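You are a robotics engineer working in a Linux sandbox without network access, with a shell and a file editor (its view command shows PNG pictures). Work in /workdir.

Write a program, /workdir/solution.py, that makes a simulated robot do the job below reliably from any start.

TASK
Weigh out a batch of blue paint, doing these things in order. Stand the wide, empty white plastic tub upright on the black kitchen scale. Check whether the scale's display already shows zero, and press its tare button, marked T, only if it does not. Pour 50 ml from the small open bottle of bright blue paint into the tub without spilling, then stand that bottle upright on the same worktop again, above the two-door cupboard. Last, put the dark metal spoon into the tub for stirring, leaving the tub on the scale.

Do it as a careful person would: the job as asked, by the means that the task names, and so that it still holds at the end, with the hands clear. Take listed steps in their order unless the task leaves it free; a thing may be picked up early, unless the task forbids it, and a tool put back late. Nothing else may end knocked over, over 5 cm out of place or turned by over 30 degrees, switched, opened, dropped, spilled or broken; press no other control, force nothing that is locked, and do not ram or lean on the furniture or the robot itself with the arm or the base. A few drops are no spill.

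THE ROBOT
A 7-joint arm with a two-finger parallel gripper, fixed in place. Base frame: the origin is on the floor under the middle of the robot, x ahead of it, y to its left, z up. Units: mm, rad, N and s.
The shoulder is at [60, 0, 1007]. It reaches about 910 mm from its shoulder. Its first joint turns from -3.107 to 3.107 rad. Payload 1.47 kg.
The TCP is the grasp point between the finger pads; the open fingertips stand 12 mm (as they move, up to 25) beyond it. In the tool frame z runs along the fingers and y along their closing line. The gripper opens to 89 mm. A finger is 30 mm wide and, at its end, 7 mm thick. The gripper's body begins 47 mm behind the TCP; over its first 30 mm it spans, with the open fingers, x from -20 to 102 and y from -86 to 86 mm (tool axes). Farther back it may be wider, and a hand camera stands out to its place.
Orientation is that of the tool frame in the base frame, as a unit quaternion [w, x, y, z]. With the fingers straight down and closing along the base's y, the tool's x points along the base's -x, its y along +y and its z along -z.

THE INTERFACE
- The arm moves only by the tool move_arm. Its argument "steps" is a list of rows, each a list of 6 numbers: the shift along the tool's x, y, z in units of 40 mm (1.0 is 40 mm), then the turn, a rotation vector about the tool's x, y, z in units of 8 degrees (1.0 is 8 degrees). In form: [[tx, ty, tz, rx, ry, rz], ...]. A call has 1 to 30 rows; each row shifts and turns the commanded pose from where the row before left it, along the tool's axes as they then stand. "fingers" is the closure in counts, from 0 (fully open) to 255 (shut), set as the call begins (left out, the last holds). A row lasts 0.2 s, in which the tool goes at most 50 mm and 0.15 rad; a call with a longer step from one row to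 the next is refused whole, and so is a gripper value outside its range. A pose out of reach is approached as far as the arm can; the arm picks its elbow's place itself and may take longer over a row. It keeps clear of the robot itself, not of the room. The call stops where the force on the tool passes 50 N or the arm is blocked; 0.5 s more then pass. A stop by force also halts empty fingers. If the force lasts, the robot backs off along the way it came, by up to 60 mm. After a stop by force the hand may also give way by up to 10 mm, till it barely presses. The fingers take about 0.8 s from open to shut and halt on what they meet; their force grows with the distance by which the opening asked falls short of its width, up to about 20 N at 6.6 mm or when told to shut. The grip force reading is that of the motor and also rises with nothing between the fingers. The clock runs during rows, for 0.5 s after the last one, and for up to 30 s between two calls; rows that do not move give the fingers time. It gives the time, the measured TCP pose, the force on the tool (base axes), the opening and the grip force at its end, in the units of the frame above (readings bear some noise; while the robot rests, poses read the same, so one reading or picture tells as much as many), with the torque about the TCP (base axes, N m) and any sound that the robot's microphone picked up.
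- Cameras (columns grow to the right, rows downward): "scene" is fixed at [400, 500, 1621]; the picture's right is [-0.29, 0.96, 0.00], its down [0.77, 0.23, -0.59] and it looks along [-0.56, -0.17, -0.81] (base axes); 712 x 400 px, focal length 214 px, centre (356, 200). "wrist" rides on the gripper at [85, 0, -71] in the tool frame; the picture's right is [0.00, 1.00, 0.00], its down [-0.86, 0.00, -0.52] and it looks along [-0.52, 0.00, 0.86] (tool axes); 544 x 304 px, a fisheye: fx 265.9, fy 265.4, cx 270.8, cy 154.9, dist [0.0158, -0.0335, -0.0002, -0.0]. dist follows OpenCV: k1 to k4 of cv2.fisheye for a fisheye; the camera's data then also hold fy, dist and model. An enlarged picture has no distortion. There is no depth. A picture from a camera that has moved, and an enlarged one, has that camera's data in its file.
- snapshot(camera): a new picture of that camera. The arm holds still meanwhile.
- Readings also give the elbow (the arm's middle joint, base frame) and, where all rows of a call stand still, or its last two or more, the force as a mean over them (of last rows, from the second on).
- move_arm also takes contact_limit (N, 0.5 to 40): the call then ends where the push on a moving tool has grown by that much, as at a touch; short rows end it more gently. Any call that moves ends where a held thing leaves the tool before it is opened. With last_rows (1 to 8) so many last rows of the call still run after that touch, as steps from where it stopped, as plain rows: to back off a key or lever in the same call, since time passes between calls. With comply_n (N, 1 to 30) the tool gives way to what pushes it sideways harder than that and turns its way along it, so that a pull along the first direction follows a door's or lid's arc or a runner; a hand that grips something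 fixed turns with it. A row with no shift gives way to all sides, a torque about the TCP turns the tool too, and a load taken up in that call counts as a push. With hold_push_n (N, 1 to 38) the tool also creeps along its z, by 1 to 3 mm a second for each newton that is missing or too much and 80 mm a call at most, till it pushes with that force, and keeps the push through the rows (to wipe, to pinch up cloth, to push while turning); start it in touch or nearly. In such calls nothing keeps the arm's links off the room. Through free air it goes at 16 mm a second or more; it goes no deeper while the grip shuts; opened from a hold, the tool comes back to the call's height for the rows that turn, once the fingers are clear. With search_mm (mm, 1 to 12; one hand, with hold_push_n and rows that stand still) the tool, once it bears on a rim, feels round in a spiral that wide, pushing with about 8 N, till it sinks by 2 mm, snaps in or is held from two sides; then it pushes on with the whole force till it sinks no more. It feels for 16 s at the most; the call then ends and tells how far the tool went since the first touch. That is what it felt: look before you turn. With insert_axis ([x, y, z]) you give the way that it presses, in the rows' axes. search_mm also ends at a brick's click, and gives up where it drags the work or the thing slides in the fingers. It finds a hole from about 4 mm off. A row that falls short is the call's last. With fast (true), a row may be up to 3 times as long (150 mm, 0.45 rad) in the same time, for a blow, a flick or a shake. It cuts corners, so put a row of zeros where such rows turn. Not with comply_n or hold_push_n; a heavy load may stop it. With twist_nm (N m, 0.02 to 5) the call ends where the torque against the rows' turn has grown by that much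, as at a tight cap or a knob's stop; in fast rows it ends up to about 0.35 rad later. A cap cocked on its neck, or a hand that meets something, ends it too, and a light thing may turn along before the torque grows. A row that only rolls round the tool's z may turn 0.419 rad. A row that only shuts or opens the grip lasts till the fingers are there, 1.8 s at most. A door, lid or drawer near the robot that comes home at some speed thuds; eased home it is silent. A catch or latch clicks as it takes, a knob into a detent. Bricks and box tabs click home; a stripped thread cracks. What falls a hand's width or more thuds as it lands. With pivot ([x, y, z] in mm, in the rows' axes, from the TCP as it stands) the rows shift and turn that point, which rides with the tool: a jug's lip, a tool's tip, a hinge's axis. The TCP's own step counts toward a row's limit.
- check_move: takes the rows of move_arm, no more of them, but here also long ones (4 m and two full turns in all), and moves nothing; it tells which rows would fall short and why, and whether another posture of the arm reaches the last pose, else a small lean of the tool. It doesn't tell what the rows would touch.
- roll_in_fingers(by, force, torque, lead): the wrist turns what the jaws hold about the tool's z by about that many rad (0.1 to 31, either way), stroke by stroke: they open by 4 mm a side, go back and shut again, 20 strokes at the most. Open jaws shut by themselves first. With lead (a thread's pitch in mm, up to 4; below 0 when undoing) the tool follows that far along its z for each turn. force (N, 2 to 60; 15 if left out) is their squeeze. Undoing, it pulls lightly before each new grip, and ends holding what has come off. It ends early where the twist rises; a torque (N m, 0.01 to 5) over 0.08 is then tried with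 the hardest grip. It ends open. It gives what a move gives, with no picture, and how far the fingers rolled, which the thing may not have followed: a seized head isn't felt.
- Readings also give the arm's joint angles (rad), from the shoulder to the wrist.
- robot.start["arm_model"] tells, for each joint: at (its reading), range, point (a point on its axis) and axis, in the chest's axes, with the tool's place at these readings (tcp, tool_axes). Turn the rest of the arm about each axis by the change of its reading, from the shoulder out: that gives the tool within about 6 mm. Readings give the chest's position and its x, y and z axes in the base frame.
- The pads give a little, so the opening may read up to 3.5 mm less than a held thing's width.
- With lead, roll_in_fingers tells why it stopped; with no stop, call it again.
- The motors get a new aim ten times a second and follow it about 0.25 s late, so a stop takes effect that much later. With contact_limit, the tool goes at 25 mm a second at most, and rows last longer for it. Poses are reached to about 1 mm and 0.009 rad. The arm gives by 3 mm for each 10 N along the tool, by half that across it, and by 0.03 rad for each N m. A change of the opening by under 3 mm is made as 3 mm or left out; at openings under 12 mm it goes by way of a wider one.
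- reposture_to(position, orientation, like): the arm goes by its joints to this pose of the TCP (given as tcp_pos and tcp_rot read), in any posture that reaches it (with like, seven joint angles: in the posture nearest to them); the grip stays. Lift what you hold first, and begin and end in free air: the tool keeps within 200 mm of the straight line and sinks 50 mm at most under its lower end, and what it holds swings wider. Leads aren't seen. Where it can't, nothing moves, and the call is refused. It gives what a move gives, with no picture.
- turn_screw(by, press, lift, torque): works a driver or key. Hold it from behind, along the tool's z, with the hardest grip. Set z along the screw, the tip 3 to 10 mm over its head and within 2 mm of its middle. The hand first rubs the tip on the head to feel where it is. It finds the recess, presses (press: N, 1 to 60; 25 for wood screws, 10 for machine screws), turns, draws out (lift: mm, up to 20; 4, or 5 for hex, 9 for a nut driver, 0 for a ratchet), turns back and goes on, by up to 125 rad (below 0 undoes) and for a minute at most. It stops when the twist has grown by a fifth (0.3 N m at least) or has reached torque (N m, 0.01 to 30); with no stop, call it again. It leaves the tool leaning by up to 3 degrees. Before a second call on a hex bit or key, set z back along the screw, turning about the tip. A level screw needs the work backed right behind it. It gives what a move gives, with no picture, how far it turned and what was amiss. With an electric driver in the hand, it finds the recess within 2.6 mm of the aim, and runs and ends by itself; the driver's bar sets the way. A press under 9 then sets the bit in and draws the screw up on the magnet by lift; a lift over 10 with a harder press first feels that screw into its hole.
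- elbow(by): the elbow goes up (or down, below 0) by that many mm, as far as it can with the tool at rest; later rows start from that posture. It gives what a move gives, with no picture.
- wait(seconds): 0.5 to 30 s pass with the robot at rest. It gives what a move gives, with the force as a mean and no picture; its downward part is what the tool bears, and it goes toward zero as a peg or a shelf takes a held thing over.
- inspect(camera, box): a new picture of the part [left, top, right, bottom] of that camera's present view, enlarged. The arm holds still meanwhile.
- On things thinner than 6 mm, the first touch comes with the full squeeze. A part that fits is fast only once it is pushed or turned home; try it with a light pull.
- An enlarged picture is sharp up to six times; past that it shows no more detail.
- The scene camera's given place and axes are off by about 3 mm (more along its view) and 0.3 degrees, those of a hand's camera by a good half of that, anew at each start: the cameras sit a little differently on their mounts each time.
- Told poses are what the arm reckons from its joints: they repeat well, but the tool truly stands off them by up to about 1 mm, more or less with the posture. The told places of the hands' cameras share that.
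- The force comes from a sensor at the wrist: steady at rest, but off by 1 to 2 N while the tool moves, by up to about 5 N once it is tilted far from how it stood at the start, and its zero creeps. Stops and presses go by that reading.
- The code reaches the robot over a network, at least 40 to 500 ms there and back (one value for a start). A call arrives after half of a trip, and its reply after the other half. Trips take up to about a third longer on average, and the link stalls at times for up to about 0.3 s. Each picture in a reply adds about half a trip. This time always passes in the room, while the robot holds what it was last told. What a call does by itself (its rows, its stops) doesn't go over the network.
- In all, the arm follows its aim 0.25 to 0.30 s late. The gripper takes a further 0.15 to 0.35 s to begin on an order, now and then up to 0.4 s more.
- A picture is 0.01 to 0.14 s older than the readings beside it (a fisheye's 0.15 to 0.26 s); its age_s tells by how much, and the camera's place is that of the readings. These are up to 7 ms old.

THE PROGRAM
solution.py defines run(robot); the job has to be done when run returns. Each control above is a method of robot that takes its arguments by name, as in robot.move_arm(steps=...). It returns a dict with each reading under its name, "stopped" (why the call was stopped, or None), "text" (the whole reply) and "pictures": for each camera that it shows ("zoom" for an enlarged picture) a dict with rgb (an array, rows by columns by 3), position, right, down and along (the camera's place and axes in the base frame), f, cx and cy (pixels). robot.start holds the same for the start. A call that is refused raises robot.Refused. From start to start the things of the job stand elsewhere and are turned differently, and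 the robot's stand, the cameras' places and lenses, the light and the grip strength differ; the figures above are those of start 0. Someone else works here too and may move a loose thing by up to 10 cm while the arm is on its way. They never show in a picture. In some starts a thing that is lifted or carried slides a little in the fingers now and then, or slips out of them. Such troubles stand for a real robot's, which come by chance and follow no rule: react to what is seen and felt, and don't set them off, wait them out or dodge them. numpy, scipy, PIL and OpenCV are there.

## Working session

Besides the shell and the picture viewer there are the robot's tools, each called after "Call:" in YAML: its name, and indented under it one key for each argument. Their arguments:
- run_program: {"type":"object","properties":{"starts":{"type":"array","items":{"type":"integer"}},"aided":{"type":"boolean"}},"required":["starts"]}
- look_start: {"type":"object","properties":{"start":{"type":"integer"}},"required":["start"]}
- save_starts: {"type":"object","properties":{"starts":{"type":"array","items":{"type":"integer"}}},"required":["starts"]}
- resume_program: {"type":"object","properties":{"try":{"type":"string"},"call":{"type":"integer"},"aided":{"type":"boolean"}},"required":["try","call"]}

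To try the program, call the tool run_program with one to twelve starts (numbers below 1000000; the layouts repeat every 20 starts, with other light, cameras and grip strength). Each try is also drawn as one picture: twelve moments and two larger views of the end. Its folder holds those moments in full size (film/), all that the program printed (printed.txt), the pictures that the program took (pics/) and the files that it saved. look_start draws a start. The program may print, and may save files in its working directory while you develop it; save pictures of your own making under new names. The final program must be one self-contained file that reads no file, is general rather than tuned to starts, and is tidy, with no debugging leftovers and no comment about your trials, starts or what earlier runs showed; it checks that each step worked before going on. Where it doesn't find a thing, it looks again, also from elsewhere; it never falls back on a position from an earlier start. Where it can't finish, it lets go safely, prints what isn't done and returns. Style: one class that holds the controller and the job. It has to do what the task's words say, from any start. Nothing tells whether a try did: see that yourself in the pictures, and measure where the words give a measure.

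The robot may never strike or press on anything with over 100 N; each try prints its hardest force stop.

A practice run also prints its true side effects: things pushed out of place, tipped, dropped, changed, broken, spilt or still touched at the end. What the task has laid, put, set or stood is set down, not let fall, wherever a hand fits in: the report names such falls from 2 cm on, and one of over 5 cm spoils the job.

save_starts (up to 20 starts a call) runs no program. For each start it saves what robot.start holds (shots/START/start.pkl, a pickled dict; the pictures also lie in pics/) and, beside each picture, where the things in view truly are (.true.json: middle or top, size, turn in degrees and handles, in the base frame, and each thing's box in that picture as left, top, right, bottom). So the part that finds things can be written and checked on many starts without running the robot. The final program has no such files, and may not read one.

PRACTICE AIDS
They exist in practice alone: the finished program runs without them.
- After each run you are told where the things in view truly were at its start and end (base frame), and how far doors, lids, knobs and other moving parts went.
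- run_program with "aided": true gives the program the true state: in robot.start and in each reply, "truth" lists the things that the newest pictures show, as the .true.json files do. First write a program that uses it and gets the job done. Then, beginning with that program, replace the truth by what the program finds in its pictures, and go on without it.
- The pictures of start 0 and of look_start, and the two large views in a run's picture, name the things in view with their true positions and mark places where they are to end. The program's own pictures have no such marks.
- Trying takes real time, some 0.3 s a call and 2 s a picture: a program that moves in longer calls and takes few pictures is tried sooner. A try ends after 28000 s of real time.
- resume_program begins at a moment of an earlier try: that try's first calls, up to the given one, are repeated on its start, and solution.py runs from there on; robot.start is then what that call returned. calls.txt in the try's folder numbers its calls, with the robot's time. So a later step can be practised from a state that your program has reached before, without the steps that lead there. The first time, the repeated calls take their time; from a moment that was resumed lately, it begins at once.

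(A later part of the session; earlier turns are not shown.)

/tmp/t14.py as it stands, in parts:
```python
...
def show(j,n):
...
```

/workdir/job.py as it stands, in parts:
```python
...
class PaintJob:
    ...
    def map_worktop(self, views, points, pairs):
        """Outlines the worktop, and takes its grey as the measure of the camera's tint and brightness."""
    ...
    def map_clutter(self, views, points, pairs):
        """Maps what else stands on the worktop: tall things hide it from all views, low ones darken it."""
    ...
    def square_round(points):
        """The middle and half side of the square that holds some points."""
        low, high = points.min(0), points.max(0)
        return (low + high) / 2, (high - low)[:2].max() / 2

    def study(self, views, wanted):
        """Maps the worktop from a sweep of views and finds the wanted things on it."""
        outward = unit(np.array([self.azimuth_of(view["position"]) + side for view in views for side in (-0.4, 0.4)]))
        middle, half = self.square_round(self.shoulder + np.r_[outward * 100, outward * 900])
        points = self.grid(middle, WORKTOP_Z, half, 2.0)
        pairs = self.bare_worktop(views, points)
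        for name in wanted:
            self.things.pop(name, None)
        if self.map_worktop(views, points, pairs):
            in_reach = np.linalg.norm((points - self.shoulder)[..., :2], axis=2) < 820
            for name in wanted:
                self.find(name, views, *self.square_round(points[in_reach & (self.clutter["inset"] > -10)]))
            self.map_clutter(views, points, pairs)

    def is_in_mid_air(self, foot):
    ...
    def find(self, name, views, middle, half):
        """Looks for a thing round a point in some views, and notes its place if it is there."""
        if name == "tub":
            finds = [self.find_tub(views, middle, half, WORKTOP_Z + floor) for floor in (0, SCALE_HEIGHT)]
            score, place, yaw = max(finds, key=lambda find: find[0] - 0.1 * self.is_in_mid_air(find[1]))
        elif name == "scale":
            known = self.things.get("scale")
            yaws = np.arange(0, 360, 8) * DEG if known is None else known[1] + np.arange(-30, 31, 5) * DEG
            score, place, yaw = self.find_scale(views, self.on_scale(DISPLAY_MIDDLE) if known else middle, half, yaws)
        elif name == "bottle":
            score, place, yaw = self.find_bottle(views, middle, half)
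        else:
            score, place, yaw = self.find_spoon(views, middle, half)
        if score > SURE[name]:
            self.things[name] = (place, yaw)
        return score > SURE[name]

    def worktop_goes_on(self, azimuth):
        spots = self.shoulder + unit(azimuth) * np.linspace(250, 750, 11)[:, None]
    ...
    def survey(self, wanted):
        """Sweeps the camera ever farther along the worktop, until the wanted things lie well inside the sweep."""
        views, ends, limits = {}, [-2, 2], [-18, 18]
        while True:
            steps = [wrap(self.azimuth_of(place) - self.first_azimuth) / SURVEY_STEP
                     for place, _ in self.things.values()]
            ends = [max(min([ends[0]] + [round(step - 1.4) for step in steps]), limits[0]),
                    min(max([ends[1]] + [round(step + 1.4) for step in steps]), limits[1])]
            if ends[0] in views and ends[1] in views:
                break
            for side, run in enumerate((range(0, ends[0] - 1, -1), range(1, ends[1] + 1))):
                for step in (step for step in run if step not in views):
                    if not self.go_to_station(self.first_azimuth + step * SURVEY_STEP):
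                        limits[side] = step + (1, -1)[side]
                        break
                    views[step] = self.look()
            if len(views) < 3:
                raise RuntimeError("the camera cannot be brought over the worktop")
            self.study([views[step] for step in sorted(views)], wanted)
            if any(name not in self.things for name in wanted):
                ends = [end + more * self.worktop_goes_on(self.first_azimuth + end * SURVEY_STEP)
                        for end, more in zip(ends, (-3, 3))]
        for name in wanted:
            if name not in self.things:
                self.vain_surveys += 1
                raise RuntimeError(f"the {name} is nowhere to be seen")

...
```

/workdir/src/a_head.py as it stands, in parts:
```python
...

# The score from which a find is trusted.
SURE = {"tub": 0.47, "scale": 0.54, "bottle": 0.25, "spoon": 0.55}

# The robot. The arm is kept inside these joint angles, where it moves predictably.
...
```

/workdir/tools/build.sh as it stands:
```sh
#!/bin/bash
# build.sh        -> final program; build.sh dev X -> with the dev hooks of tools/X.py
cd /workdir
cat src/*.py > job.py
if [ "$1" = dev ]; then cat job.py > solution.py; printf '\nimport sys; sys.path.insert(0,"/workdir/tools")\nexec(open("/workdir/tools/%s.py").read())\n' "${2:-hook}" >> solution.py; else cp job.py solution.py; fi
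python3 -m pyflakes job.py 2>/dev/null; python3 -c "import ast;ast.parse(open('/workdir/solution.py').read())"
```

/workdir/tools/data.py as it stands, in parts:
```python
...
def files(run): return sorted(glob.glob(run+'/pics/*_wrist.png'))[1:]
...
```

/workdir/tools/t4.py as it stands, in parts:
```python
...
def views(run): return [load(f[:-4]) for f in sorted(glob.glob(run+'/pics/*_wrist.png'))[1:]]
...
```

```bash
cd /workdir && python3 - <<'EOF'
p='src/c_vision.py'; s=open(p).read()
def rep(a,b):
    global s
    assert s.count(a)==1,a
    s=s.replace(a,b)
rep('''        """Maps the worktop from a sweep of views and finds the wanted things on it."""
''','''        """Maps the worktop from a sweep of views, finds the wanted things, and tells whether all were plain to see."""
''')
rep('''        if self.map_worktop(views, points, pairs):
            in_reach = np.linalg.norm((points - self.shoulder)[..., :2], axis=2) < 820
            for name in wanted:
                self.find(name, views, *self.square_round(points[in_reach & (self.clutter["inset"] > -10)]))
            self.map_clutter(views, points, pairs)
''','''        if not self.map_worktop(views, points, pairs):
            return False
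        in_reach = np.linalg.norm((points - self.shoulder)[..., :2], axis=2) < 820
        square = self.square_round(points[in_reach & (self.clutter["inset"] > -10)])
        margins = [self.find(name, views, *square) for name in wanted]
        self.map_clutter(views, points, pairs)
        return min(margins) > PLAIN
''')
rep('''        """Looks for a thing round a point in some views, and notes its place if it is there."""
''','''        """Looks for a thing round a point in some views, and notes its place if it is there.

        Gives by how much its score passes, which is zero if it is not found.
        """
''')
rep('''        return score > SURE[name]

''','''        return max(score - SURE[name], 0)

''')
rep('''            self.study([views[step] for step in sorted(views)], wanted)
            if any(name not in self.things for name in wanted):
''','''            if not self.study([views[step] for step in sorted(views)], wanted):
''')
open(p,'w').write(s)
p='src/a_head.py'; s=open(p).read()
rep('''# The score from which a find is trusted.
SURE = {"tub": 0.47, "scale": 0.54, "bottle": 0.25, "spoon": 0.55}
''','''# The score from which a find is trusted, and by how much it has to pass that for a search to end early.
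SURE = {"tub": 0.47, "scale": 0.54, "bottle": 0.25, "spoon": 0.55}
PLAIN = 0.15
''')
open(p,'w').write(s)
EOF
tools/build.sh dev force; awk 'length>120' job.py; grep -n "self.find(" job.py
```

```text
913:        margins = [self.find(name, views, *square) for name in wanted]
982:        if self.find(name, [self.look()], noted[0], 120) and self.is_as_noted(name, *noted):
1125:            self.find("scale", [self.look()], pan, 120)
1129:        if not (self.find("tub", [self.look()], pan, 60) and self.tub_is_on_pan()):
1149:            if all(self.find(name, views, self.things[name][0], 110) for name in ("tub", "scale")):
1178:        self.find("scale", [self.look()], self.things["scale"][0], 120)
1326:        return self.find("bottle", views, place, 120)
```

Call:
run_program:
  starts: [13]
  aided: true

```text
start 13: the program ran to its end; ended at 523 s after 360 calls; force stops 0; side effects: none; picture: runs/023_start13/film.png
truly, at the start (base frame, mm): rinse tub middle [381.0, 500.0, 930.0], turned -82.0 degrees; kitchen scale pan top [245.0, 658.0, 888.0], turned -45.0 degrees; kitchen scale tare button middle [210.0, 545.0, 889.0], slid to -0.0 (shut 0.0, open 2.0); cyan paint bottle middle [555.0, 419.0, 930.0], turned -60.0 degrees; paint cupboard worktop top [480.0, 450.0, 870.0], turned -45.0 degrees; old spoon middle [350.0, 269.0, 873.0], turned 54.0 degrees; kitchen scale middle [232.0, 645.0, 879.0], turned -45.0 degrees
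truly, at the end (base frame, mm): rinse tub middle [247.0, 656.0, 948.0], turned -81.0 degrees; kitchen scale pan top [245.0, 658.0, 888.0], turned -45.0 degrees; kitchen scale tare button middle [210.0, 545.0, 889.0], slid to -0.0 (shut 0.0, open 2.0); cyan paint bottle middle [555.0, 420.0, 930.0], turned -51.0 degrees; paint cupboard worktop top [480.0, 450.0, 870.0], turned -45.0 degrees; old spoon middle [260.0, 671.0, 951.0], turned 45.0 degrees
truly, parts that move: kitchen scale tare button slides from 0 (shut) to 2 (open) mm: -0 at the start, -0 to 1.6 on the way, -0 at the end
```

```bash
cd /workdir && grep -E "SCENARIO|FAKE|FIND|==|TROUBLE|Done|Not done|STOP|END" runs/023_start13/log.txt | cut -c1-170; cat runs/023_start13/printed.txt | tail -3
```

```text
SCENARIO 13
== survey (['tub', 'bottle', 'scale', 'spoon'],) call 0 t 0 14:43:14
FIND tub 5 [0.69 0.56] [380.9 499.2 870. ] err [-0.1 -0.8]
FIND bottle 5 [0.59] [606.6 422.  870. ] err [51.6  3. ]
FIND scale 5 [0.86] [244.9 656.7 888. ] err [-0.1 -1.3] yaw -0.0
FIND spoon 5 [0.65] [350.2 270.  870. ] err [0.2 1. ] yaw 1.0 tilt 4
FIND tub 10 [0.72 0.35] [380.9 498.3 870. ] err [-0.1 -1.7]
FIND bottle 10 [0.81] [556.6 418.6 870. ] err [ 1.6 -0.4]
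FIND scale 10 [0.86] [246.  656.3 888. ] err [ 1.  -1.7] yaw -0.0
FIND spoon 10 [0.91] [349.2 267.2 870. ] err [-0.8 -1.8] yaw 1.0 tilt 4
== stand_tub_on_scale  call 31 t 41.3 14:44:32
== reach_for ('tub',) call 31 t 41.3 14:44:32
FIND tub 1 [0.71 0.37] [380.9 502.3 870. ] err [-0.1  2.3]
FAKE DOUBT tub
== survey (['tub'],) call 37 t 65.4 14:44:59
FIND tub 9 [0.72 0.37] [380.6 497.8 870. ] err [-0.4 -2.2]
FIND tub 1 [0.75 0.35] [381.1 499.3 870. ] err [ 0.1 -0.7]
FIND tub 1 [0.77 0.32] [380.1 499.3 870. ] err [-0.9 -0.7]
FAKE DOUBT tub
FIND tub 1 [0.73 0.34] [380.6 499.3 870. ] err [-0.4 -0.7]
FIND scale 1 [0.61] [246.  656.3 888. ] err [ 1.  -1.7] yaw -0.0
  #87 t132.8 13 {'contact_limit': 3} [205.2, 615.5, 995.6] op 6.5 F [-0.3, -0.2, 0.5] T [-0.02, -0.01, 0.01] q [ 1.8  0.5 -0.6  1.3  0.3  1.3 -1.2] STOP stopped in row 8:
FIND tub 1 [0.58 0.76] [247.  656.3 888. ] err [-0.   0.3]
== weigh  call 91 t 139.3 14:47:10
FIND tub 1 [0.54 0.81] [244.5 657.3 888. ] err [-2.5  1.3]
FIND scale 1 [0.69] [243.  659.3 888. ] err [-2.   1.3] yaw -0.0
== -> weigh 35
== press_tare  call 98 t 149.3 14:47:26
FIND scale 1 [0.89] [246.  657.3 888. ] err [ 1.  -0.7] yaw -0.0
  #105 t166.0 12 {'contact_limit': 6} [210.5, 544.5, 913.6] op 0.0 F [-0.4, -0.4, 2.3] T [0.01, -0.01, 0.01] q [ 2.2  0.4 -1.   2.   0.4  0.7 -1.8] STOP stopped in row 12
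== weigh  call 106 t 168.7 14:48:01
FIND tub 1 [0.56 0.83] [246.  655.8 888. ] err [-1.  -0.2]
FIND scale 1 [0.87] [245.  657.3 888. ] err [-0.  -0.7] yaw -0.0
== -> weigh 0
== weigh  call 113 t 176.7 14:48:18
FIND tub 1 [0.56 0.82] [247.  654.8 888. ] err [-0.  -1.2]
FIND scale 1 [0.88] [245.  657.3 888. ] err [-0.  -0.7] yaw -0.0
== -> weigh 0
== take_bottle  call 120 t 182.9 14:48:32
== reach_for ('bottle',) call 123 t 188.4 14:48:40
FIND bottle 1 [0.93] [561.1 423.  870. ] err [6.1 4. ]
FAKE DOUBT bottle
== survey (['bottle'],) call 130 t 205.9 14:49:05
FIND bottle 9 [0.83] [555.8 418.2 870. ] err [ 0.8 -0.8]
FIND bottle 1 [0.84] [561.8 419.1 870. ] err [6.8 0.1]
FIND bottle 1 [0.78] [561.1 418.2 870. ] err [ 6.1 -0.8]
FAKE DOUBT bottle
FIND bottle 1 [0.9] [561.6 418.5 870. ] err [ 6.6 -0.5]
FIND bottle 1 [0.76] [560.6 418.2 870. ] err [ 5.6 -0.8]
== bring_bottle_to_tub  call 177 t 271.9 14:50:49
== pour  call 184 t 285.5 14:51:43
== interrupt_pour  call 234 t 324.1 14:59:38
== -> interrupt_pour 47
== interrupt_pour  call 257 t 346.1 15:03:19
== -> interrupt_pour 54
== put_back  call 264 t 360.4 15:04:43
  #268 t373.4 12 {'contact_limit': 3} [559.3, 420.6, 938.4] op 47.5 F [0.0, 0.2, 1.4] T [-0.01, 0.14, -0.03] q [ 1.5  0.5 -0.7  1.8 -1.   0.6 -1.3] STOP stopped in row 7:
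== bottle_stands  call 270 t 378.8 15:05:27
FIND bottle 1 [0.72] [562.1 419.4 870. ] err [ 7.1 -0.6]
== -> bottle_stands True
== weigh  call 275 t 388.6 15:05:45
FIND tub 1 [0.54 0.84] [245.  658.3 888. ] err [-2.   2.3]
FIND scale 1 [0.88] [243.  659.3 888. ] err [-2.   1.3] yaw -0.0
== -> weigh 54
== take_spoon  call 282 t 396.6 15:06:03
== reach_for ('spoon',) call 285 t 402.1 15:06:11
FIND spoon 1 [0.81] [351.2 270.2 870. ] err [1.2 1.2] yaw 1.0 tilt 4
FAKE DOUBT spoon
== survey (['spoon'],) call 291 t 414.6 15:06:35
FIND spoon 9 [0.91] [348.7 267.9 870. ] err [-1.3 -1.1] yaw 1.0 tilt 4
FIND spoon 1 [0.84] [350.7 268.9 870. ] err [ 0.7 -0.1] yaw 1.0 tilt 4
FIND spoon 1 [0.71] [350.7 269.9 870. ] err [0.7 0.9] yaw 0.0 tilt 4
FAKE DOUBT spoon
FIND spoon 1 [0.84] [350.7 268.9 870. ] err [ 0.7 -0.1] yaw 1.0 tilt 4
  #333 t473.1 12 {'contact_limit': 2.5} [372.6, 300.7, 897.7] op 35.5 F [-0.3, -0.2, 0.8] T [0.0, -0.04, 0.0] q [ 1.3  0.1 -0.5  2.1  0.   1.2 -0.2] STOP stopped in row 8
== let_spoon_hang  call 335 t 477.4 15:08:33
== stand_spoon_in_tub  call 337 t 481.3 15:08:41
  #341 t499.2 29 {'contact_limit': 2} [258.3, 670.9, 996.9] op 12.5 F [-0.4, 0.8, 0.5] T [-0.16, 0.0, -0.09] q [ 1.3  0.4  0.   1.7 -0.9  0.5  1.3] STOP stopped in row 29
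== weigh  call 346 t 510.1 15:09:43
FIND tub 1 [0.59 0.76] [247.5 655.8 888. ] err [ 0.5 -0.2]
FIND scale 1 [0.88] [245.  656.3 888. ] err [-0.  -1.7] yaw -0.0
== -> weigh 84
== withdraw  call 353 t 517.2 15:09:58
Done: the tub holds 54 g of paint (49 ml) and the spoon.
END t 522.7 15:10:07
```

View /workdir/runs/023_start13/film.png

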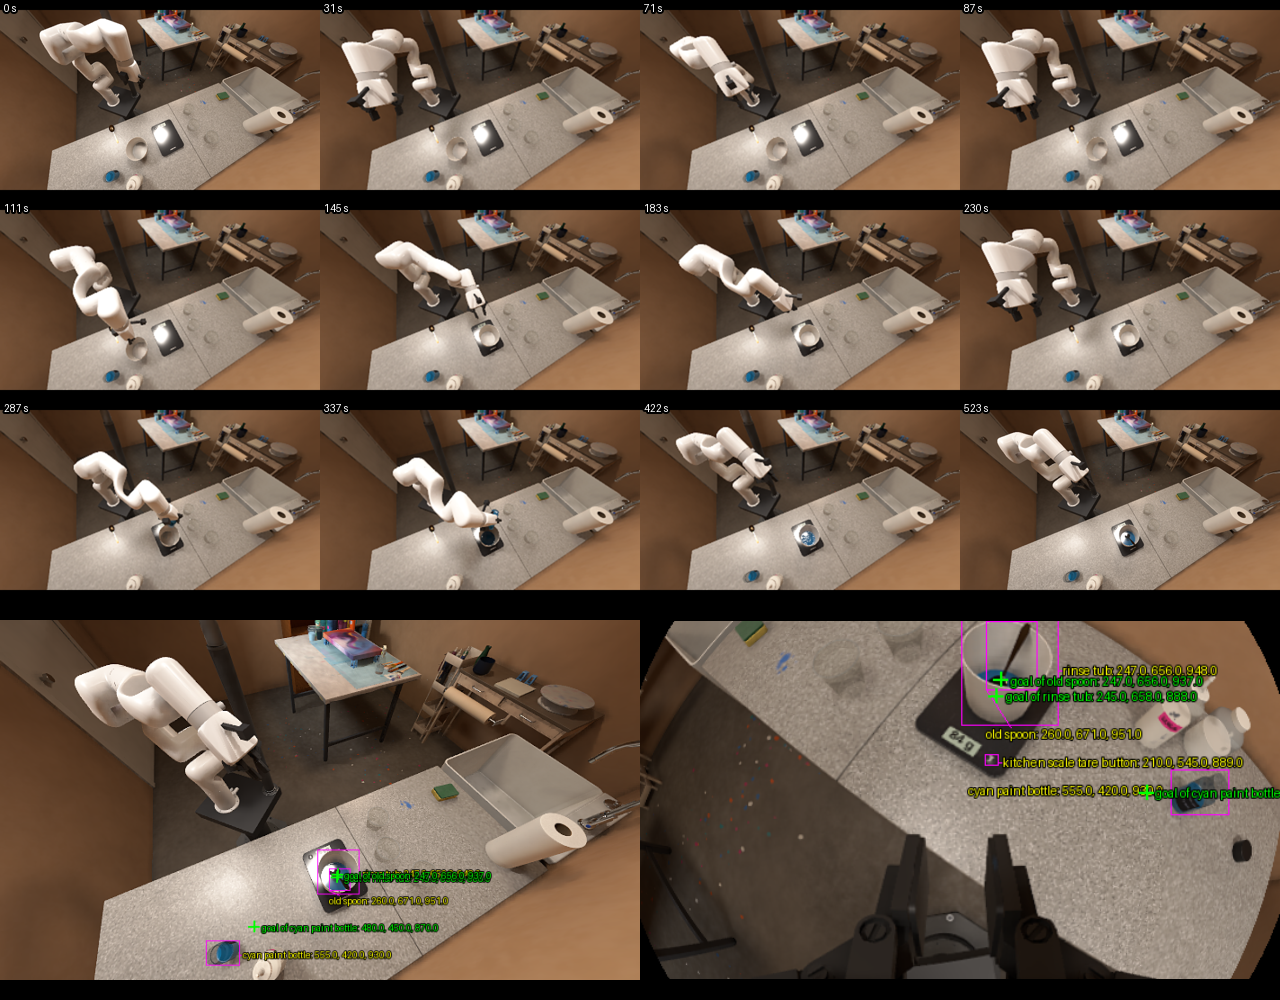

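```bash
cd /workdir && tools/build.sh && tail -4 solution.py && cp solution.py job_024.py
```

```text
def run(robot):
    PaintJob(robot).run()
```

Call:
run_program:
  starts: [113,114,115,116,117,118,119,220,221,222,223,224]

```text
start 113: the program ran to its end; ended at 335 s after 248 calls; force stops 0; side effects: none; picture: runs/024_start113/film.png
truly, at the start (base frame, mm): rinse tub middle [381.0, 500.0, 930.0], turned -82.0 degrees; kitchen scale pan top [245.0, 658.0, 888.0], turned -45.0 degrees; kitchen scale tare button middle [210.0, 545.0, 889.0], slid to -0.0 (shut 0.0, open 2.0); cyan paint bottle middle [555.0, 419.0, 930.0], turned -60.0 degrees; paint cupboard worktop top [480.0, 450.0, 870.0], turned -45.0 degrees; old spoon middle [350.0, 269.0, 873.0], turned 54.0 degrees
truly, at the end (base frame, mm): rinse tub middle [250.0, 654.0, 948.0], turned -82.0 degrees; kitchen scale pan top [245.0, 658.0, 888.0], turned -45.0 degrees; kitchen scale tare button middle [210.0, 545.0, 889.0], slid to -0.0 (shut 0.0, open 2.0); cyan paint bottle middle [556.0, 422.0, 930.0], turned -49.0 degrees; paint cupboard worktop top [480.0, 450.0, 870.0], turned -45.0 degrees; old spoon middle [252.0, 677.0, 952.0], turned 90.0 degrees
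truly, parts that move: kitchen scale tare button slides from 0 (shut) to 2 (open) mm: -0 at the start, -0 to 1.6 on the way, -0 at the end
Done: the tub holds 55 g of paint (50 ml) and the spoon.

start 114: the program ran to its end; ended at 445 s after 323 calls; force stops 0; side effects: none; picture: runs/024_start114/film.png
truly, at the start (base frame, mm): rinse tub middle [296.0, 351.0, 930.0], turned 44.0 degrees; kitchen scale pan top [276.0, 626.0, 888.0], turned -45.0 degrees; kitchen scale tare button middle [242.0, 513.0, 889.0], slid to -0.0 (shut 0.0, open 2.0); cyan paint bottle middle [433.0, 327.0, 930.0], turned 154.0 degrees; paint cupboard worktop top [480.0, 450.0, 870.0], turned -45.0 degrees; old spoon middle [588.0, 360.0, 873.0], turned 77.0 degrees
truly, at the end (base frame, mm): rinse tub middle [276.0, 625.0, 948.0], turned 43.0 degrees; kitchen scale pan top [276.0, 626.0, 888.0], turned -45.0 degrees; kitchen scale tare button middle [242.0, 513.0, 889.0], slid to -0.0 (shut 0.0, open 2.0); cyan paint bottle middle [433.0, 327.0, 930.0], turned 159.0 degrees; paint cupboard worktop top [480.0, 450.0, 870.0], turned -45.0 degrees; old spoon middle [284.0, 649.0, 953.0], turned 74.0 degrees; kitchen scale middle [264.0, 613.0, 879.0], turned -45.0 degrees
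truly, parts that move: kitchen scale tare button slides from 0 (shut) to 2 (open) mm: -0 at the start, -0 to 1.6 on the way, -0 at the end
Done: the tub holds 55 g of paint (50 ml) and the spoon.

start 115: the program ran to its end; ended at 359 s after 251 calls; force stops 0; side effects: none; picture: runs/024_start115/film.png
truly, at the start (base frame, mm): rinse tub middle [307.0, 393.0, 930.0], turned 124.0 degrees; kitchen scale pan top [194.0, 638.0, 888.0], turned -45.0 degrees; kitchen scale tare button middle [159.0, 525.0, 889.0], slid to -0.0 (shut 0.0, open 2.0); cyan paint bottle middle [364.0, 575.0, 930.0], turned 90.0 degrees; paint cupboard worktop top [445.0, 415.0, 870.0], turned -45.0 degrees; old spoon middle [473.0, 158.0, 873.0], turned -130.0 degrees
truly, at the end (base frame, mm): rinse tub middle [195.0, 636.0, 948.0], turned 155.0 degrees; kitchen scale pan top [194.0, 638.0, 888.0], turned -45.0 degrees; kitchen scale tare button middle [159.0, 525.0, 889.0], slid to -0.0 (shut 0.0, open 2.0); cyan paint bottle middle [364.0, 575.0, 930.0], turned 90.0 degrees; paint cupboard worktop top [445.0, 415.0, 870.0], turned -45.0 degrees; old spoon middle [211.0, 650.0, 951.0], turned 46.0 degrees; kitchen scale middle [181.0, 625.0, 879.0], turned -45.0 degrees; white nozzle tip middle [478.0, 540.0, 1077.0], turned -45.0 degrees
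truly, parts that move: kitchen scale tare button slides from 0 (shut) to 2 (open) mm: -0 at the start, -0 to 1.6 on the way, -0 at the end; right paint cupboard door turns from 0 (shut) to 108 (open) degrees: 0 at the start, 0 to 0 on the way, 0 at the end
Done: the tub holds 54 g of paint (49 ml) and the spoon.

start 116: the program ran to its end; ended at 426 s after 297 calls; force stops 0; side effects: none; picture: runs/024_start116/film.png
truly, at the start (base frame, mm): rinse tub middle [389.0, 178.0, 930.0], turned 28.0 degrees; kitchen scale pan top [309.0, 522.0, 888.0], turned -45.0 degrees; kitchen scale tare button middle [274.0, 410.0, 889.0], slid to -0.0 (shut 0.0, open 2.0); cyan paint bottle middle [642.0, 129.0, 930.0], turned 10.0 degrees; paint cupboard worktop top [445.0, 415.0, 870.0], turned -45.0 degrees; old spoon middle [487.0, 318.0, 873.0], turned 132.0 degrees
truly, at the end (base frame, mm): rinse tub middle [311.0, 530.0, 948.0], turned 30.0 degrees; kitchen scale pan top [309.0, 522.0, 888.0], turned -45.0 degrees; kitchen scale tare button middle [274.0, 410.0, 889.0], slid to -0.0 (shut 0.0, open 2.0); cyan paint bottle middle [641.0, 129.0, 930.0], turned 4.0 degrees; paint cupboard worktop top [445.0, 415.0, 870.0], turned -45.0 degrees; old spoon middle [303.0, 549.0, 952.0], turned 120.0 degrees; kitchen scale middle [296.0, 510.0, 879.0], turned -45.0 degrees
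truly, parts that move: kitchen scale tare button slides from 0 (shut) to 2 (open) mm: -0 at the start, -0 to 1.6 on the way, -0 at the end
Trouble: the arm was stopped: stopped in row 7: the held thing left the tool; the commanded pose is now the measured one
Done: the tub holds 55 g of paint (50 ml) and the spoon.

start 117: the program ran to its end; ended at 345 s after 254 calls; force stops 0; side effects: none; picture: runs/024_start117/film.png
truly, at the start (base frame, mm): rinse tub middle [385.0, 400.0, 930.0], turned 9.0 degrees; kitchen scale pan top [269.0, 562.0, 888.0], turned -45.0 degrees; kitchen scale tare button middle [235.0, 450.0, 889.0], slid to -0.0 (shut 0.0, open 2.0); cyan paint bottle middle [465.0, 125.0, 930.0], turned 79.0 degrees; old spoon middle [583.0, 214.0, 873.0], turned 56.0 degrees; kitchen scale middle [257.0, 549.0, 879.0], turned -45.0 degrees; mixing cup middle [-7.0, 672.0, 917.0], turned 45.0 degrees
truly, at the end (base frame, mm): rinse tub middle [270.0, 564.0, 948.0], turned 9.0 degrees; kitchen scale pan top [269.0, 562.0, 888.0], turned -45.0 degrees; kitchen scale tare button middle [235.0, 450.0, 889.0], slid to -0.0 (shut 0.0, open 2.0); cyan paint bottle middle [464.0, 125.0, 930.0], turned 79.0 degrees; paint cupboard worktop top [480.0, 380.0, 870.0], turned -45.0 degrees; old spoon middle [266.0, 581.0, 950.0], turned 106.0 degrees; kitchen scale middle [257.0, 549.0, 879.0], turned -45.0 degrees
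truly, parts that move: kitchen scale tare button slides from 0 (shut) to 2 (open) mm: -0 at the start, -0 to 1.6 on the way, -0 at the end
Done: the tub holds 55 g of paint (50 ml) and the spoon.

start 118: the program ran to its end; ended at 436 s after 265 calls; force stops 0; side effects: none; picture: runs/024_start118/film.png
truly, at the start (base frame, mm): rinse tub middle [443.0, 267.0, 930.0], turned 53.0 degrees; kitchen scale pan top [363.0, 469.0, 888.0], turned -45.0 degrees; kitchen scale tare button middle [328.0, 356.0, 889.0], slid to -0.0 (shut 0.0, open 2.0); cyan paint bottle middle [523.0, 417.0, 930.0], turned -103.0 degrees; paint cupboard worktop top [409.0, 450.0, 870.0], turned -45.0 degrees; old spoon middle [526.0, 47.0, 873.0], turned -175.0 degrees; kitchen scale middle [350.0, 456.0, 879.0], turned -45.0 degrees
truly, at the end (base frame, mm): rinse tub middle [365.0, 469.0, 948.0], turned 52.0 degrees; kitchen scale pan top [363.0, 469.0, 888.0], turned -45.0 degrees; kitchen scale tare button middle [328.0, 356.0, 889.0], slid to -0.0 (shut 0.0, open 2.0); cyan paint bottle middle [524.0, 417.0, 930.0], turned -105.0 degrees; paint cupboard worktop top [409.0, 450.0, 870.0], turned -45.0 degrees; old spoon middle [352.0, 485.0, 951.0], turned 135.0 degrees; kitchen scale middle [350.0, 456.0, 879.0], turned -45.0 degrees
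truly, parts that move: kitchen scale tare button slides from 0 (shut) to 2 (open) mm: -0 at the start, -0 to 1.6 on the way, -0 at the end; right paint cupboard door turns from 0 (shut) to 108 (open) degrees: 0 at the start, 0 to 0 on the way, 0 at the end
Done: the tub holds 54 g of paint (49 ml) and the spoon.

start 119: the program ran to its end; ended at 334 s after 245 calls; force stops 0; side effects: none; picture: runs/024_start119/film.png
truly, at the start (base frame, mm): rinse tub middle [387.0, 395.0, 930.0], turned -54.0 degrees; kitchen scale pan top [243.0, 518.0, 888.0], turned -45.0 degrees; kitchen scale tare button middle [208.0, 406.0, 889.0], slid to -0.0 (shut 0.0, open 2.0); cyan paint bottle middle [447.0, 276.0, 930.0], turned 27.0 degrees; paint cupboard worktop top [445.0, 344.0, 870.0], turned -45.0 degrees; old spoon middle [571.0, 173.0, 873.0], turned 46.0 degrees
truly, at the end (base frame, mm): rinse tub middle [246.0, 518.0, 948.0], turned -53.0 degrees; kitchen scale pan top [243.0, 518.0, 888.0], turned -45.0 degrees; kitchen scale tare button middle [208.0, 406.0, 889.0], slid to -0.0 (shut 0.0, open 2.0); cyan paint bottle middle [448.0, 277.0, 930.0], turned 26.0 degrees; paint cupboard worktop top [445.0, 344.0, 870.0], turned -45.0 degrees; old spoon middle [252.0, 536.0, 951.0], turned 75.0 degrees; kitchen scale middle [230.0, 506.0, 879.0], turned -45.0 degrees; mixing cup middle [-42.0, 636.0, 917.0], turned 45.0 degrees; mixing cup middle [71.0, 693.0, 917.0], turned 45.0 degrees
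truly, parts that move: kitchen scale tare button slides from 0 (shut) to 2 (open) mm: -0 at the start, -0 to 1.6 on the way, -0 at the end
Done: the tub holds 54 g of paint (49 ml) and the spoon.

start 220: the program ran to its end; ended at 421 s after 255 calls; force stops 0; side effects: none; picture: runs/024_start220/film.png
truly, at the start (base frame, mm): rinse tub middle [296.0, 346.0, 930.0], turned -66.0 degrees; kitchen scale pan top [213.0, 619.0, 888.0], turned -45.0 degrees; kitchen scale tare button middle [178.0, 506.0, 889.0], slid to -0.0 (shut 0.0, open 2.0); cyan paint bottle middle [366.0, 462.0, 930.0], turned -11.0 degrees; paint cupboard worktop top [480.0, 380.0, 870.0], turned -45.0 degrees; old spoon middle [548.0, 85.0, 873.0], turned -106.0 degrees; kitchen scale middle [200.0, 606.0, 879.0], turned -45.0 degrees; white nozzle cap middle [497.0, 521.0, 1053.0], turned -45.0 degrees
truly, at the end (base frame, mm): rinse tub middle [213.0, 624.0, 948.0], turned -37.0 degrees; kitchen scale pan top [213.0, 619.0, 888.0], turned -45.0 degrees; kitchen scale tare button middle [178.0, 506.0, 889.0], slid to -0.0 (shut 0.0, open 2.0); cyan paint bottle middle [365.0, 465.0, 930.0], turned -10.0 degrees; paint cupboard worktop top [480.0, 380.0, 870.0], turned -45.0 degrees; old spoon middle [203.0, 646.0, 954.0], turned 124.0 degrees; kitchen scale middle [200.0, 606.0, 879.0], turned -45.0 degrees; mixing cup middle [-7.0, 672.0, 917.0], turned 45.0 degrees
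truly, parts that move: kitchen scale tare button slides from 0 (shut) to 2 (open) mm: -0 at the start, -0 to 1.6 on the way, -0 at the end
Done: the tub holds 56 g of paint (51 ml) and the spoon.

start 221: the program ran to its end; ended at 447 s after 301 calls; force stops 0; side effects: none; picture: runs/024_start221/film.png
truly, at the start (base frame, mm): rinse tub middle [202.0, 395.0, 930.0], turned 38.0 degrees; kitchen scale pan top [287.0, 615.0, 888.0], turned -45.0 degrees; cyan paint bottle middle [475.0, 102.0, 930.0], turned 103.0 degrees; paint cupboard worktop top [480.0, 450.0, 870.0], turned -45.0 degrees; old spoon middle [647.0, 108.0, 873.0], turned -83.0 degrees
truly, at the end (base frame, mm): rinse tub middle [288.0, 617.0, 948.0], turned 38.0 degrees; kitchen scale pan top [287.0, 615.0, 888.0], turned -45.0 degrees; kitchen scale tare button middle [253.0, 503.0, 889.0], slid to -0.0 (shut 0.0, open 2.0); cyan paint bottle middle [475.0, 102.0, 930.0], turned 102.0 degrees; paint cupboard worktop top [480.0, 450.0, 870.0], turned -45.0 degrees; old spoon middle [302.0, 632.0, 951.0], turned 45.0 degrees; kitchen scale middle [274.0, 602.0, 879.0], turned -45.0 degrees
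truly, parts that move: kitchen scale tare button slides from 0 (shut) to 2 (open) mm: -0 at the start, -0 to 1.6 on the way, -0 at the end
Done: the tub holds 55 g of paint (50 ml) and the spoon.

start 222: the program ran to its end; ended at 363 s after 255 calls; force stops 0; side effects: none; picture: runs/024_start222/film.png
truly, at the start (base frame, mm): rinse tub middle [194.0, 416.0, 930.0], turned 46.0 degrees; kitchen scale pan top [260.0, 643.0, 888.0], turned -45.0 degrees; kitchen scale tare button middle [225.0, 530.0, 889.0], slid to -0.0 (shut 0.0, open 2.0); cyan paint bottle middle [404.0, 566.0, 930.0], turned -94.0 degrees; paint cupboard worktop top [480.0, 450.0, 870.0], turned -45.0 degrees; old spoon middle [437.0, 194.0, 873.0], turned 44.0 degrees
truly, at the end (base frame, mm): rinse tub middle [262.0, 641.0, 948.0], turned 47.0 degrees; kitchen scale pan top [260.0, 643.0, 888.0], turned -45.0 degrees; kitchen scale tare button middle [225.0, 530.0, 889.0], slid to -0.0 (shut 0.0, open 2.0); cyan paint bottle middle [403.0, 568.0, 930.0], turned -94.0 degrees; paint cupboard worktop top [480.0, 450.0, 870.0], turned -45.0 degrees; old spoon middle [260.0, 668.0, 954.0], turned 106.0 degrees
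truly, parts that move: kitchen scale tare button slides from 0 (shut) to 2 (open) mm: -0 at the start, -0 to 1.7 on the way, -0 at the end
Done: the tub holds 55 g of paint (50 ml) and the spoon.

start 223: the program ran to its end; ended at 400 s after 274 calls; force stops 0; side effects: none; picture: runs/024_start223/film.png
truly, at the start (base frame, mm): rinse tub middle [362.0, 402.0, 930.0], turned 159.0 degrees; kitchen scale pan top [251.0, 580.0, 888.0], turned -45.0 degrees; kitchen scale tare button middle [216.0, 468.0, 889.0], slid to -0.0 (shut 0.0, open 2.0); cyan paint bottle middle [255.0, 240.0, 930.0], turned 57.0 degrees; old spoon middle [517.0, 242.0, 873.0], turned -160.0 degrees
truly, at the end (base frame, mm): rinse tub middle [253.0, 578.0, 948.0], turned 161.0 degrees; kitchen scale pan top [251.0, 580.0, 888.0], turned -45.0 degrees; kitchen scale tare button middle [216.0, 468.0, 889.0], slid to -0.0 (shut 0.0, open 2.0); cyan paint bottle middle [256.0, 242.0, 930.0], turned 63.0 degrees; paint cupboard worktop top [445.0, 415.0, 870.0], turned -45.0 degrees; old spoon middle [280.0, 583.0, 954.0], turned 15.0 degrees; kitchen scale middle [238.0, 568.0, 879.0], turned -45.0 degrees; white nozzle tip middle [535.0, 483.0, 1077.0], turned -45.0 degrees; white nozzle cap middle [535.0, 483.0, 1053.0], turned -45.0 degrees
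truly, parts that move: kitchen scale tare button slides from 0 (shut) to 2 (open) mm: -0 at the start, -0 to 1.7 on the way, -0 at the end
Done: the tub holds 55 g of paint (50 ml) and the spoon.

start 224: the program ran to its end; ended at 442 s after 325 calls; force stops 0; side effects: none; picture: runs/024_start224/film.png
truly, at the start (base frame, mm): rinse tub middle [513.0, 181.0, 930.0], turned 116.0 degrees; kitchen scale pan top [405.0, 356.0, 888.0], turned -45.0 degrees; kitchen scale tare button middle [370.0, 244.0, 889.0], slid to -0.0 (shut 0.0, open 2.0); cyan paint bottle middle [689.0, 66.0, 930.0], turned 34.0 degrees; paint cupboard worktop top [445.0, 344.0, 870.0], turned -45.0 degrees; old spoon middle [548.0, -70.0, 873.0], turned -68.0 degrees; kitchen scale middle [392.0, 344.0, 879.0], turned -45.0 degrees; white nozzle tip middle [689.0, 259.0, 1077.0], turned -45.0 degrees; white nozzle cap middle [689.0, 259.0, 1053.0], turned -45.0 degrees
truly, at the end (base frame, mm): rinse tub middle [404.0, 356.0, 948.0], turned 118.0 degrees; kitchen scale pan top [405.0, 356.0, 888.0], turned -45.0 degrees; kitchen scale tare button middle [370.0, 244.0, 889.0], slid to -0.0 (shut 0.0, open 2.0); cyan paint bottle middle [689.0, 65.0, 930.0], turned 32.0 degrees; paint cupboard worktop top [445.0, 344.0, 870.0], turned -45.0 degrees; old spoon middle [417.0, 343.0, 951.0], turned -44.0 degrees; kitchen scale middle [392.0, 344.0, 879.0], turned -45.0 degrees; white nozzle tip middle [689.0, 259.0, 1077.0], turned -45.0 degrees; white nozzle cap middle [689.0, 259.0, 1053.0], turned -45.0 degrees
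truly, parts that move: kitchen scale tare button slides from 0 (shut) to 2 (open) mm: -0 at the start, -0 to 1.7 on the way, -0 at the end; right paint cupboard door turns from 0 (shut) to 108 (open) degrees: 0 at the start, 0 to 0 on the way, 0 at the end
Trouble: the tub is not on the pan
Done: the tub holds 54 g of paint (49 ml) and the spoon.
```

```bash
cd /workdir && cat > /tmp/w1.py <<'EOF'
from data import *
ims=[]
for r in sorted(glob.glob('runs/'+sys.argv[1]+'_*')):
    z=sorted(glob.glob(r+'/pics/*_zoom.png')); w=files(r)
    a=cv2.resize(cv2.imread(w[-1]),(408,228)); b=cv2.imread(z[-1]); b=cv2.resize(b,(120,120))
    a[108:,:120]=b; cv2.putText(a,r[-3:],(340,25),0,0.8,(0,255,255),2); ims.append(a)
show('a',ims,3)
EOF
./py /tmp/w1.py 024; grep -n -i -E "left the tool|stopped" runs/024_start116/calls.txt | head; sed -n 1,5p runs/024_start116/calls.txt; ls runs/024_start116/film
```

```text
1 3.5 s reposture_to
2 4.7 s wait
3 4.8 s snapshot
4 6.0 s reposture_to
5 7.2 s wait
00_0s.png
01_29s.png
02_54s.png
03_78s.png
04_93s.png
05_125s.png
06_156s.png
07_197s.png
08_234s.png
09_289s.png
10_345s.png
11_426s.png
```

View /workdir/view/a.png

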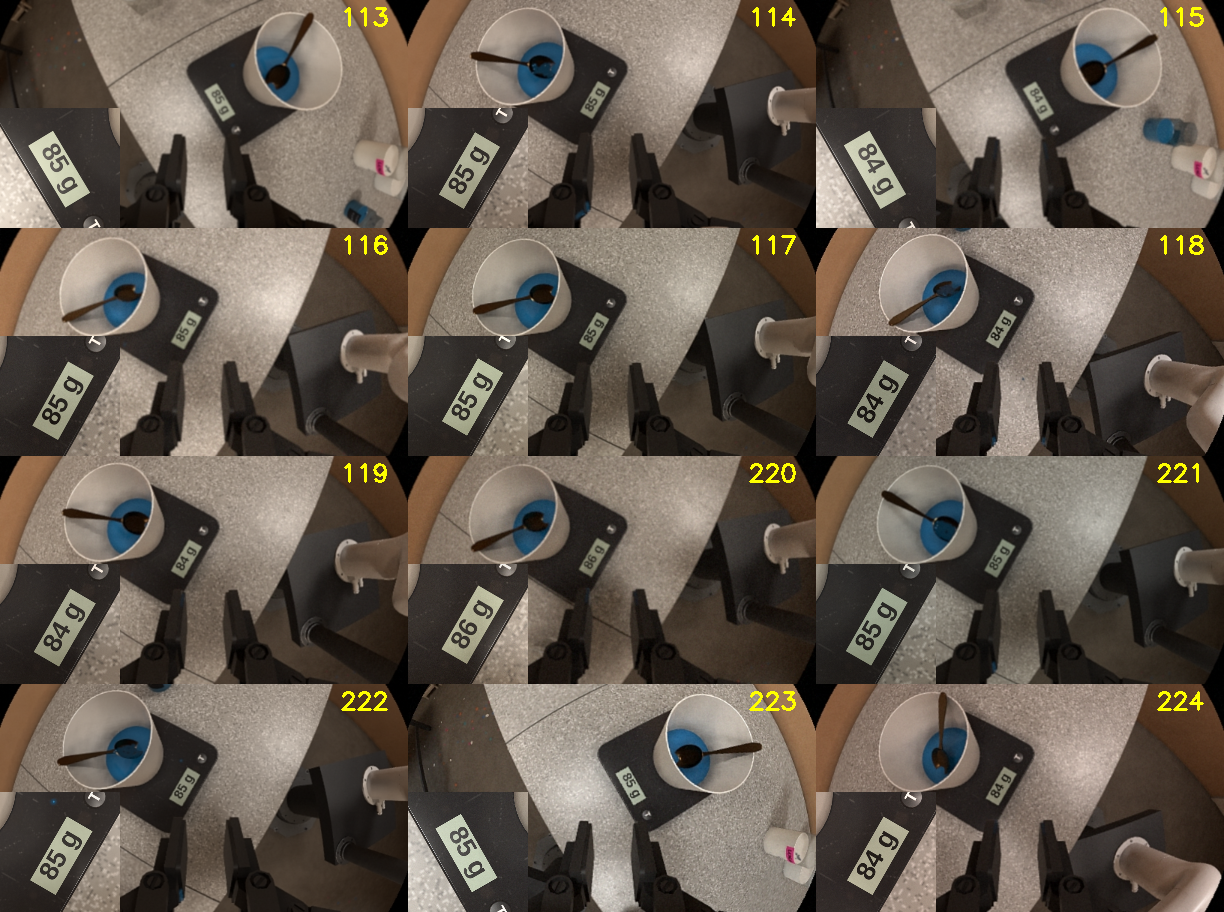

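View /workdir/runs/024_start116/film.png

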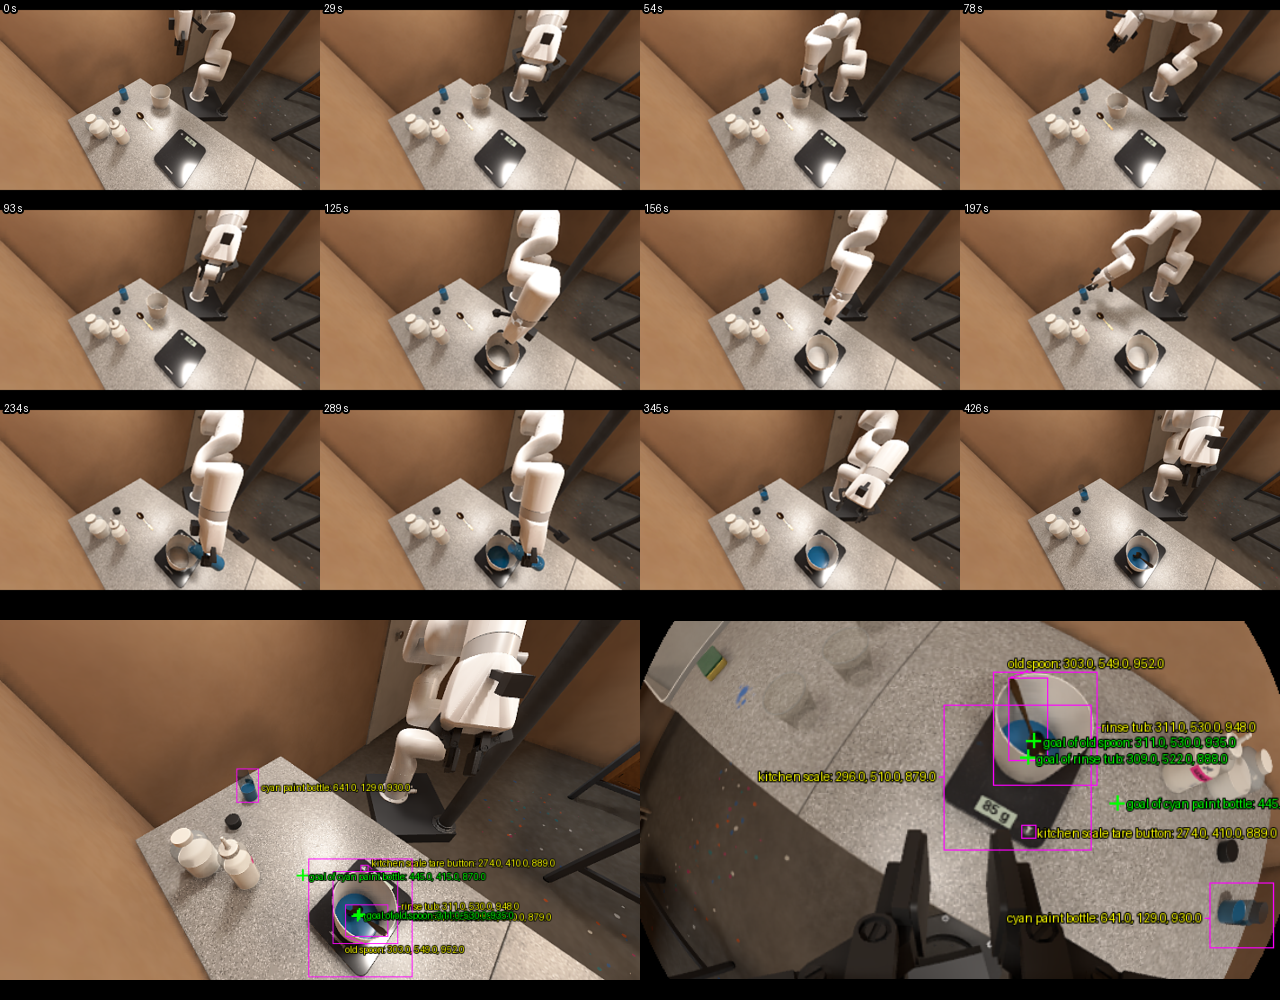

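View /workdir/runs/024_start224/film.png

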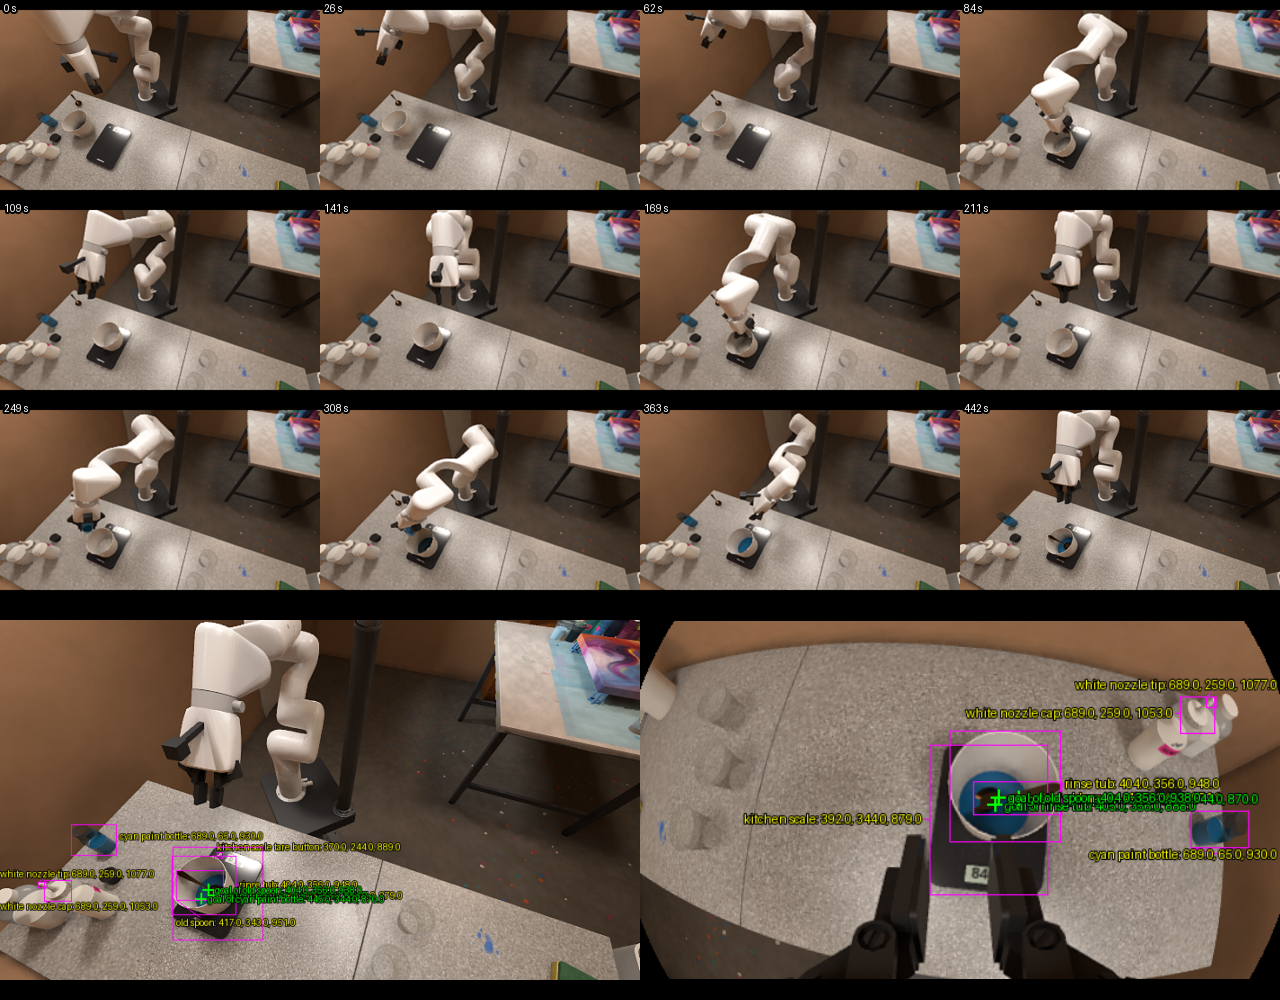

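```bash
cd /workdir && cat > /tmp/w2.py <<'EOF'
from data import *
ims=[]
for n in (114,118,221,222,113,220):
    r='runs/024_start%d'%n; w=files(r); a=cv2.imread(w[-1])[170:304,170:380]; a=cv2.resize(a,None,fx=2,fy=2,interpolation=cv2.INTER_CUBIC)*1.8
    cv2.putText(a,str(n),(5,25),0,0.8,(0,255,255),2); ims.append(a)
show('a',ims,3)
EOF
./py /tmp/w2.py; sed -n 28,50p runs/024_start116/calls.txt | tr '\n' ';'; echo; ls runs/024_start114/film runs/024_start222/film | tr '\n' ' '
```

```text
28 42.7 s move_arm;29 43.0 s check_move;30 46.8 s move_arm;31 47.9 s wait;32 48.0 s snapshot;33 49.7 s move_arm;34 50.9 s wait;35 51.1 s snapshot;36 54.4 s move_arm;37 56.9 s move_arm;38 59.4 s move_arm;39 59.7 s check_move;40 61.5 s move_arm;41 62.7 s wait;42 65.2 s move_arm;43 67.7 s move_arm;44 67.9 s check_move;45 72.6 s move_arm;46 73.8 s reposture_to;47 75.2 s reposture_to;48 76.4 s wait;49 76.6 s snapshot;50 77.8 s reposture_to;
runs/024_start114/film: 00_0s.png 01_24s.png 02_47s.png 03_79s.png 04_101s.png 05_132s.png 06_159s.png 07_201s.png 08_251s.png 09_314s.png 10_369s.png 11_445s.png  runs/024_start222/film: 00_0s.png 01_22s.png 02_56s.png 03_76s.png 04_95s.png 05_115s.png 06_153s.png 07_179s.png 08_212s.png 09_250s.png 10_310s.png 11_363s.png 
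```

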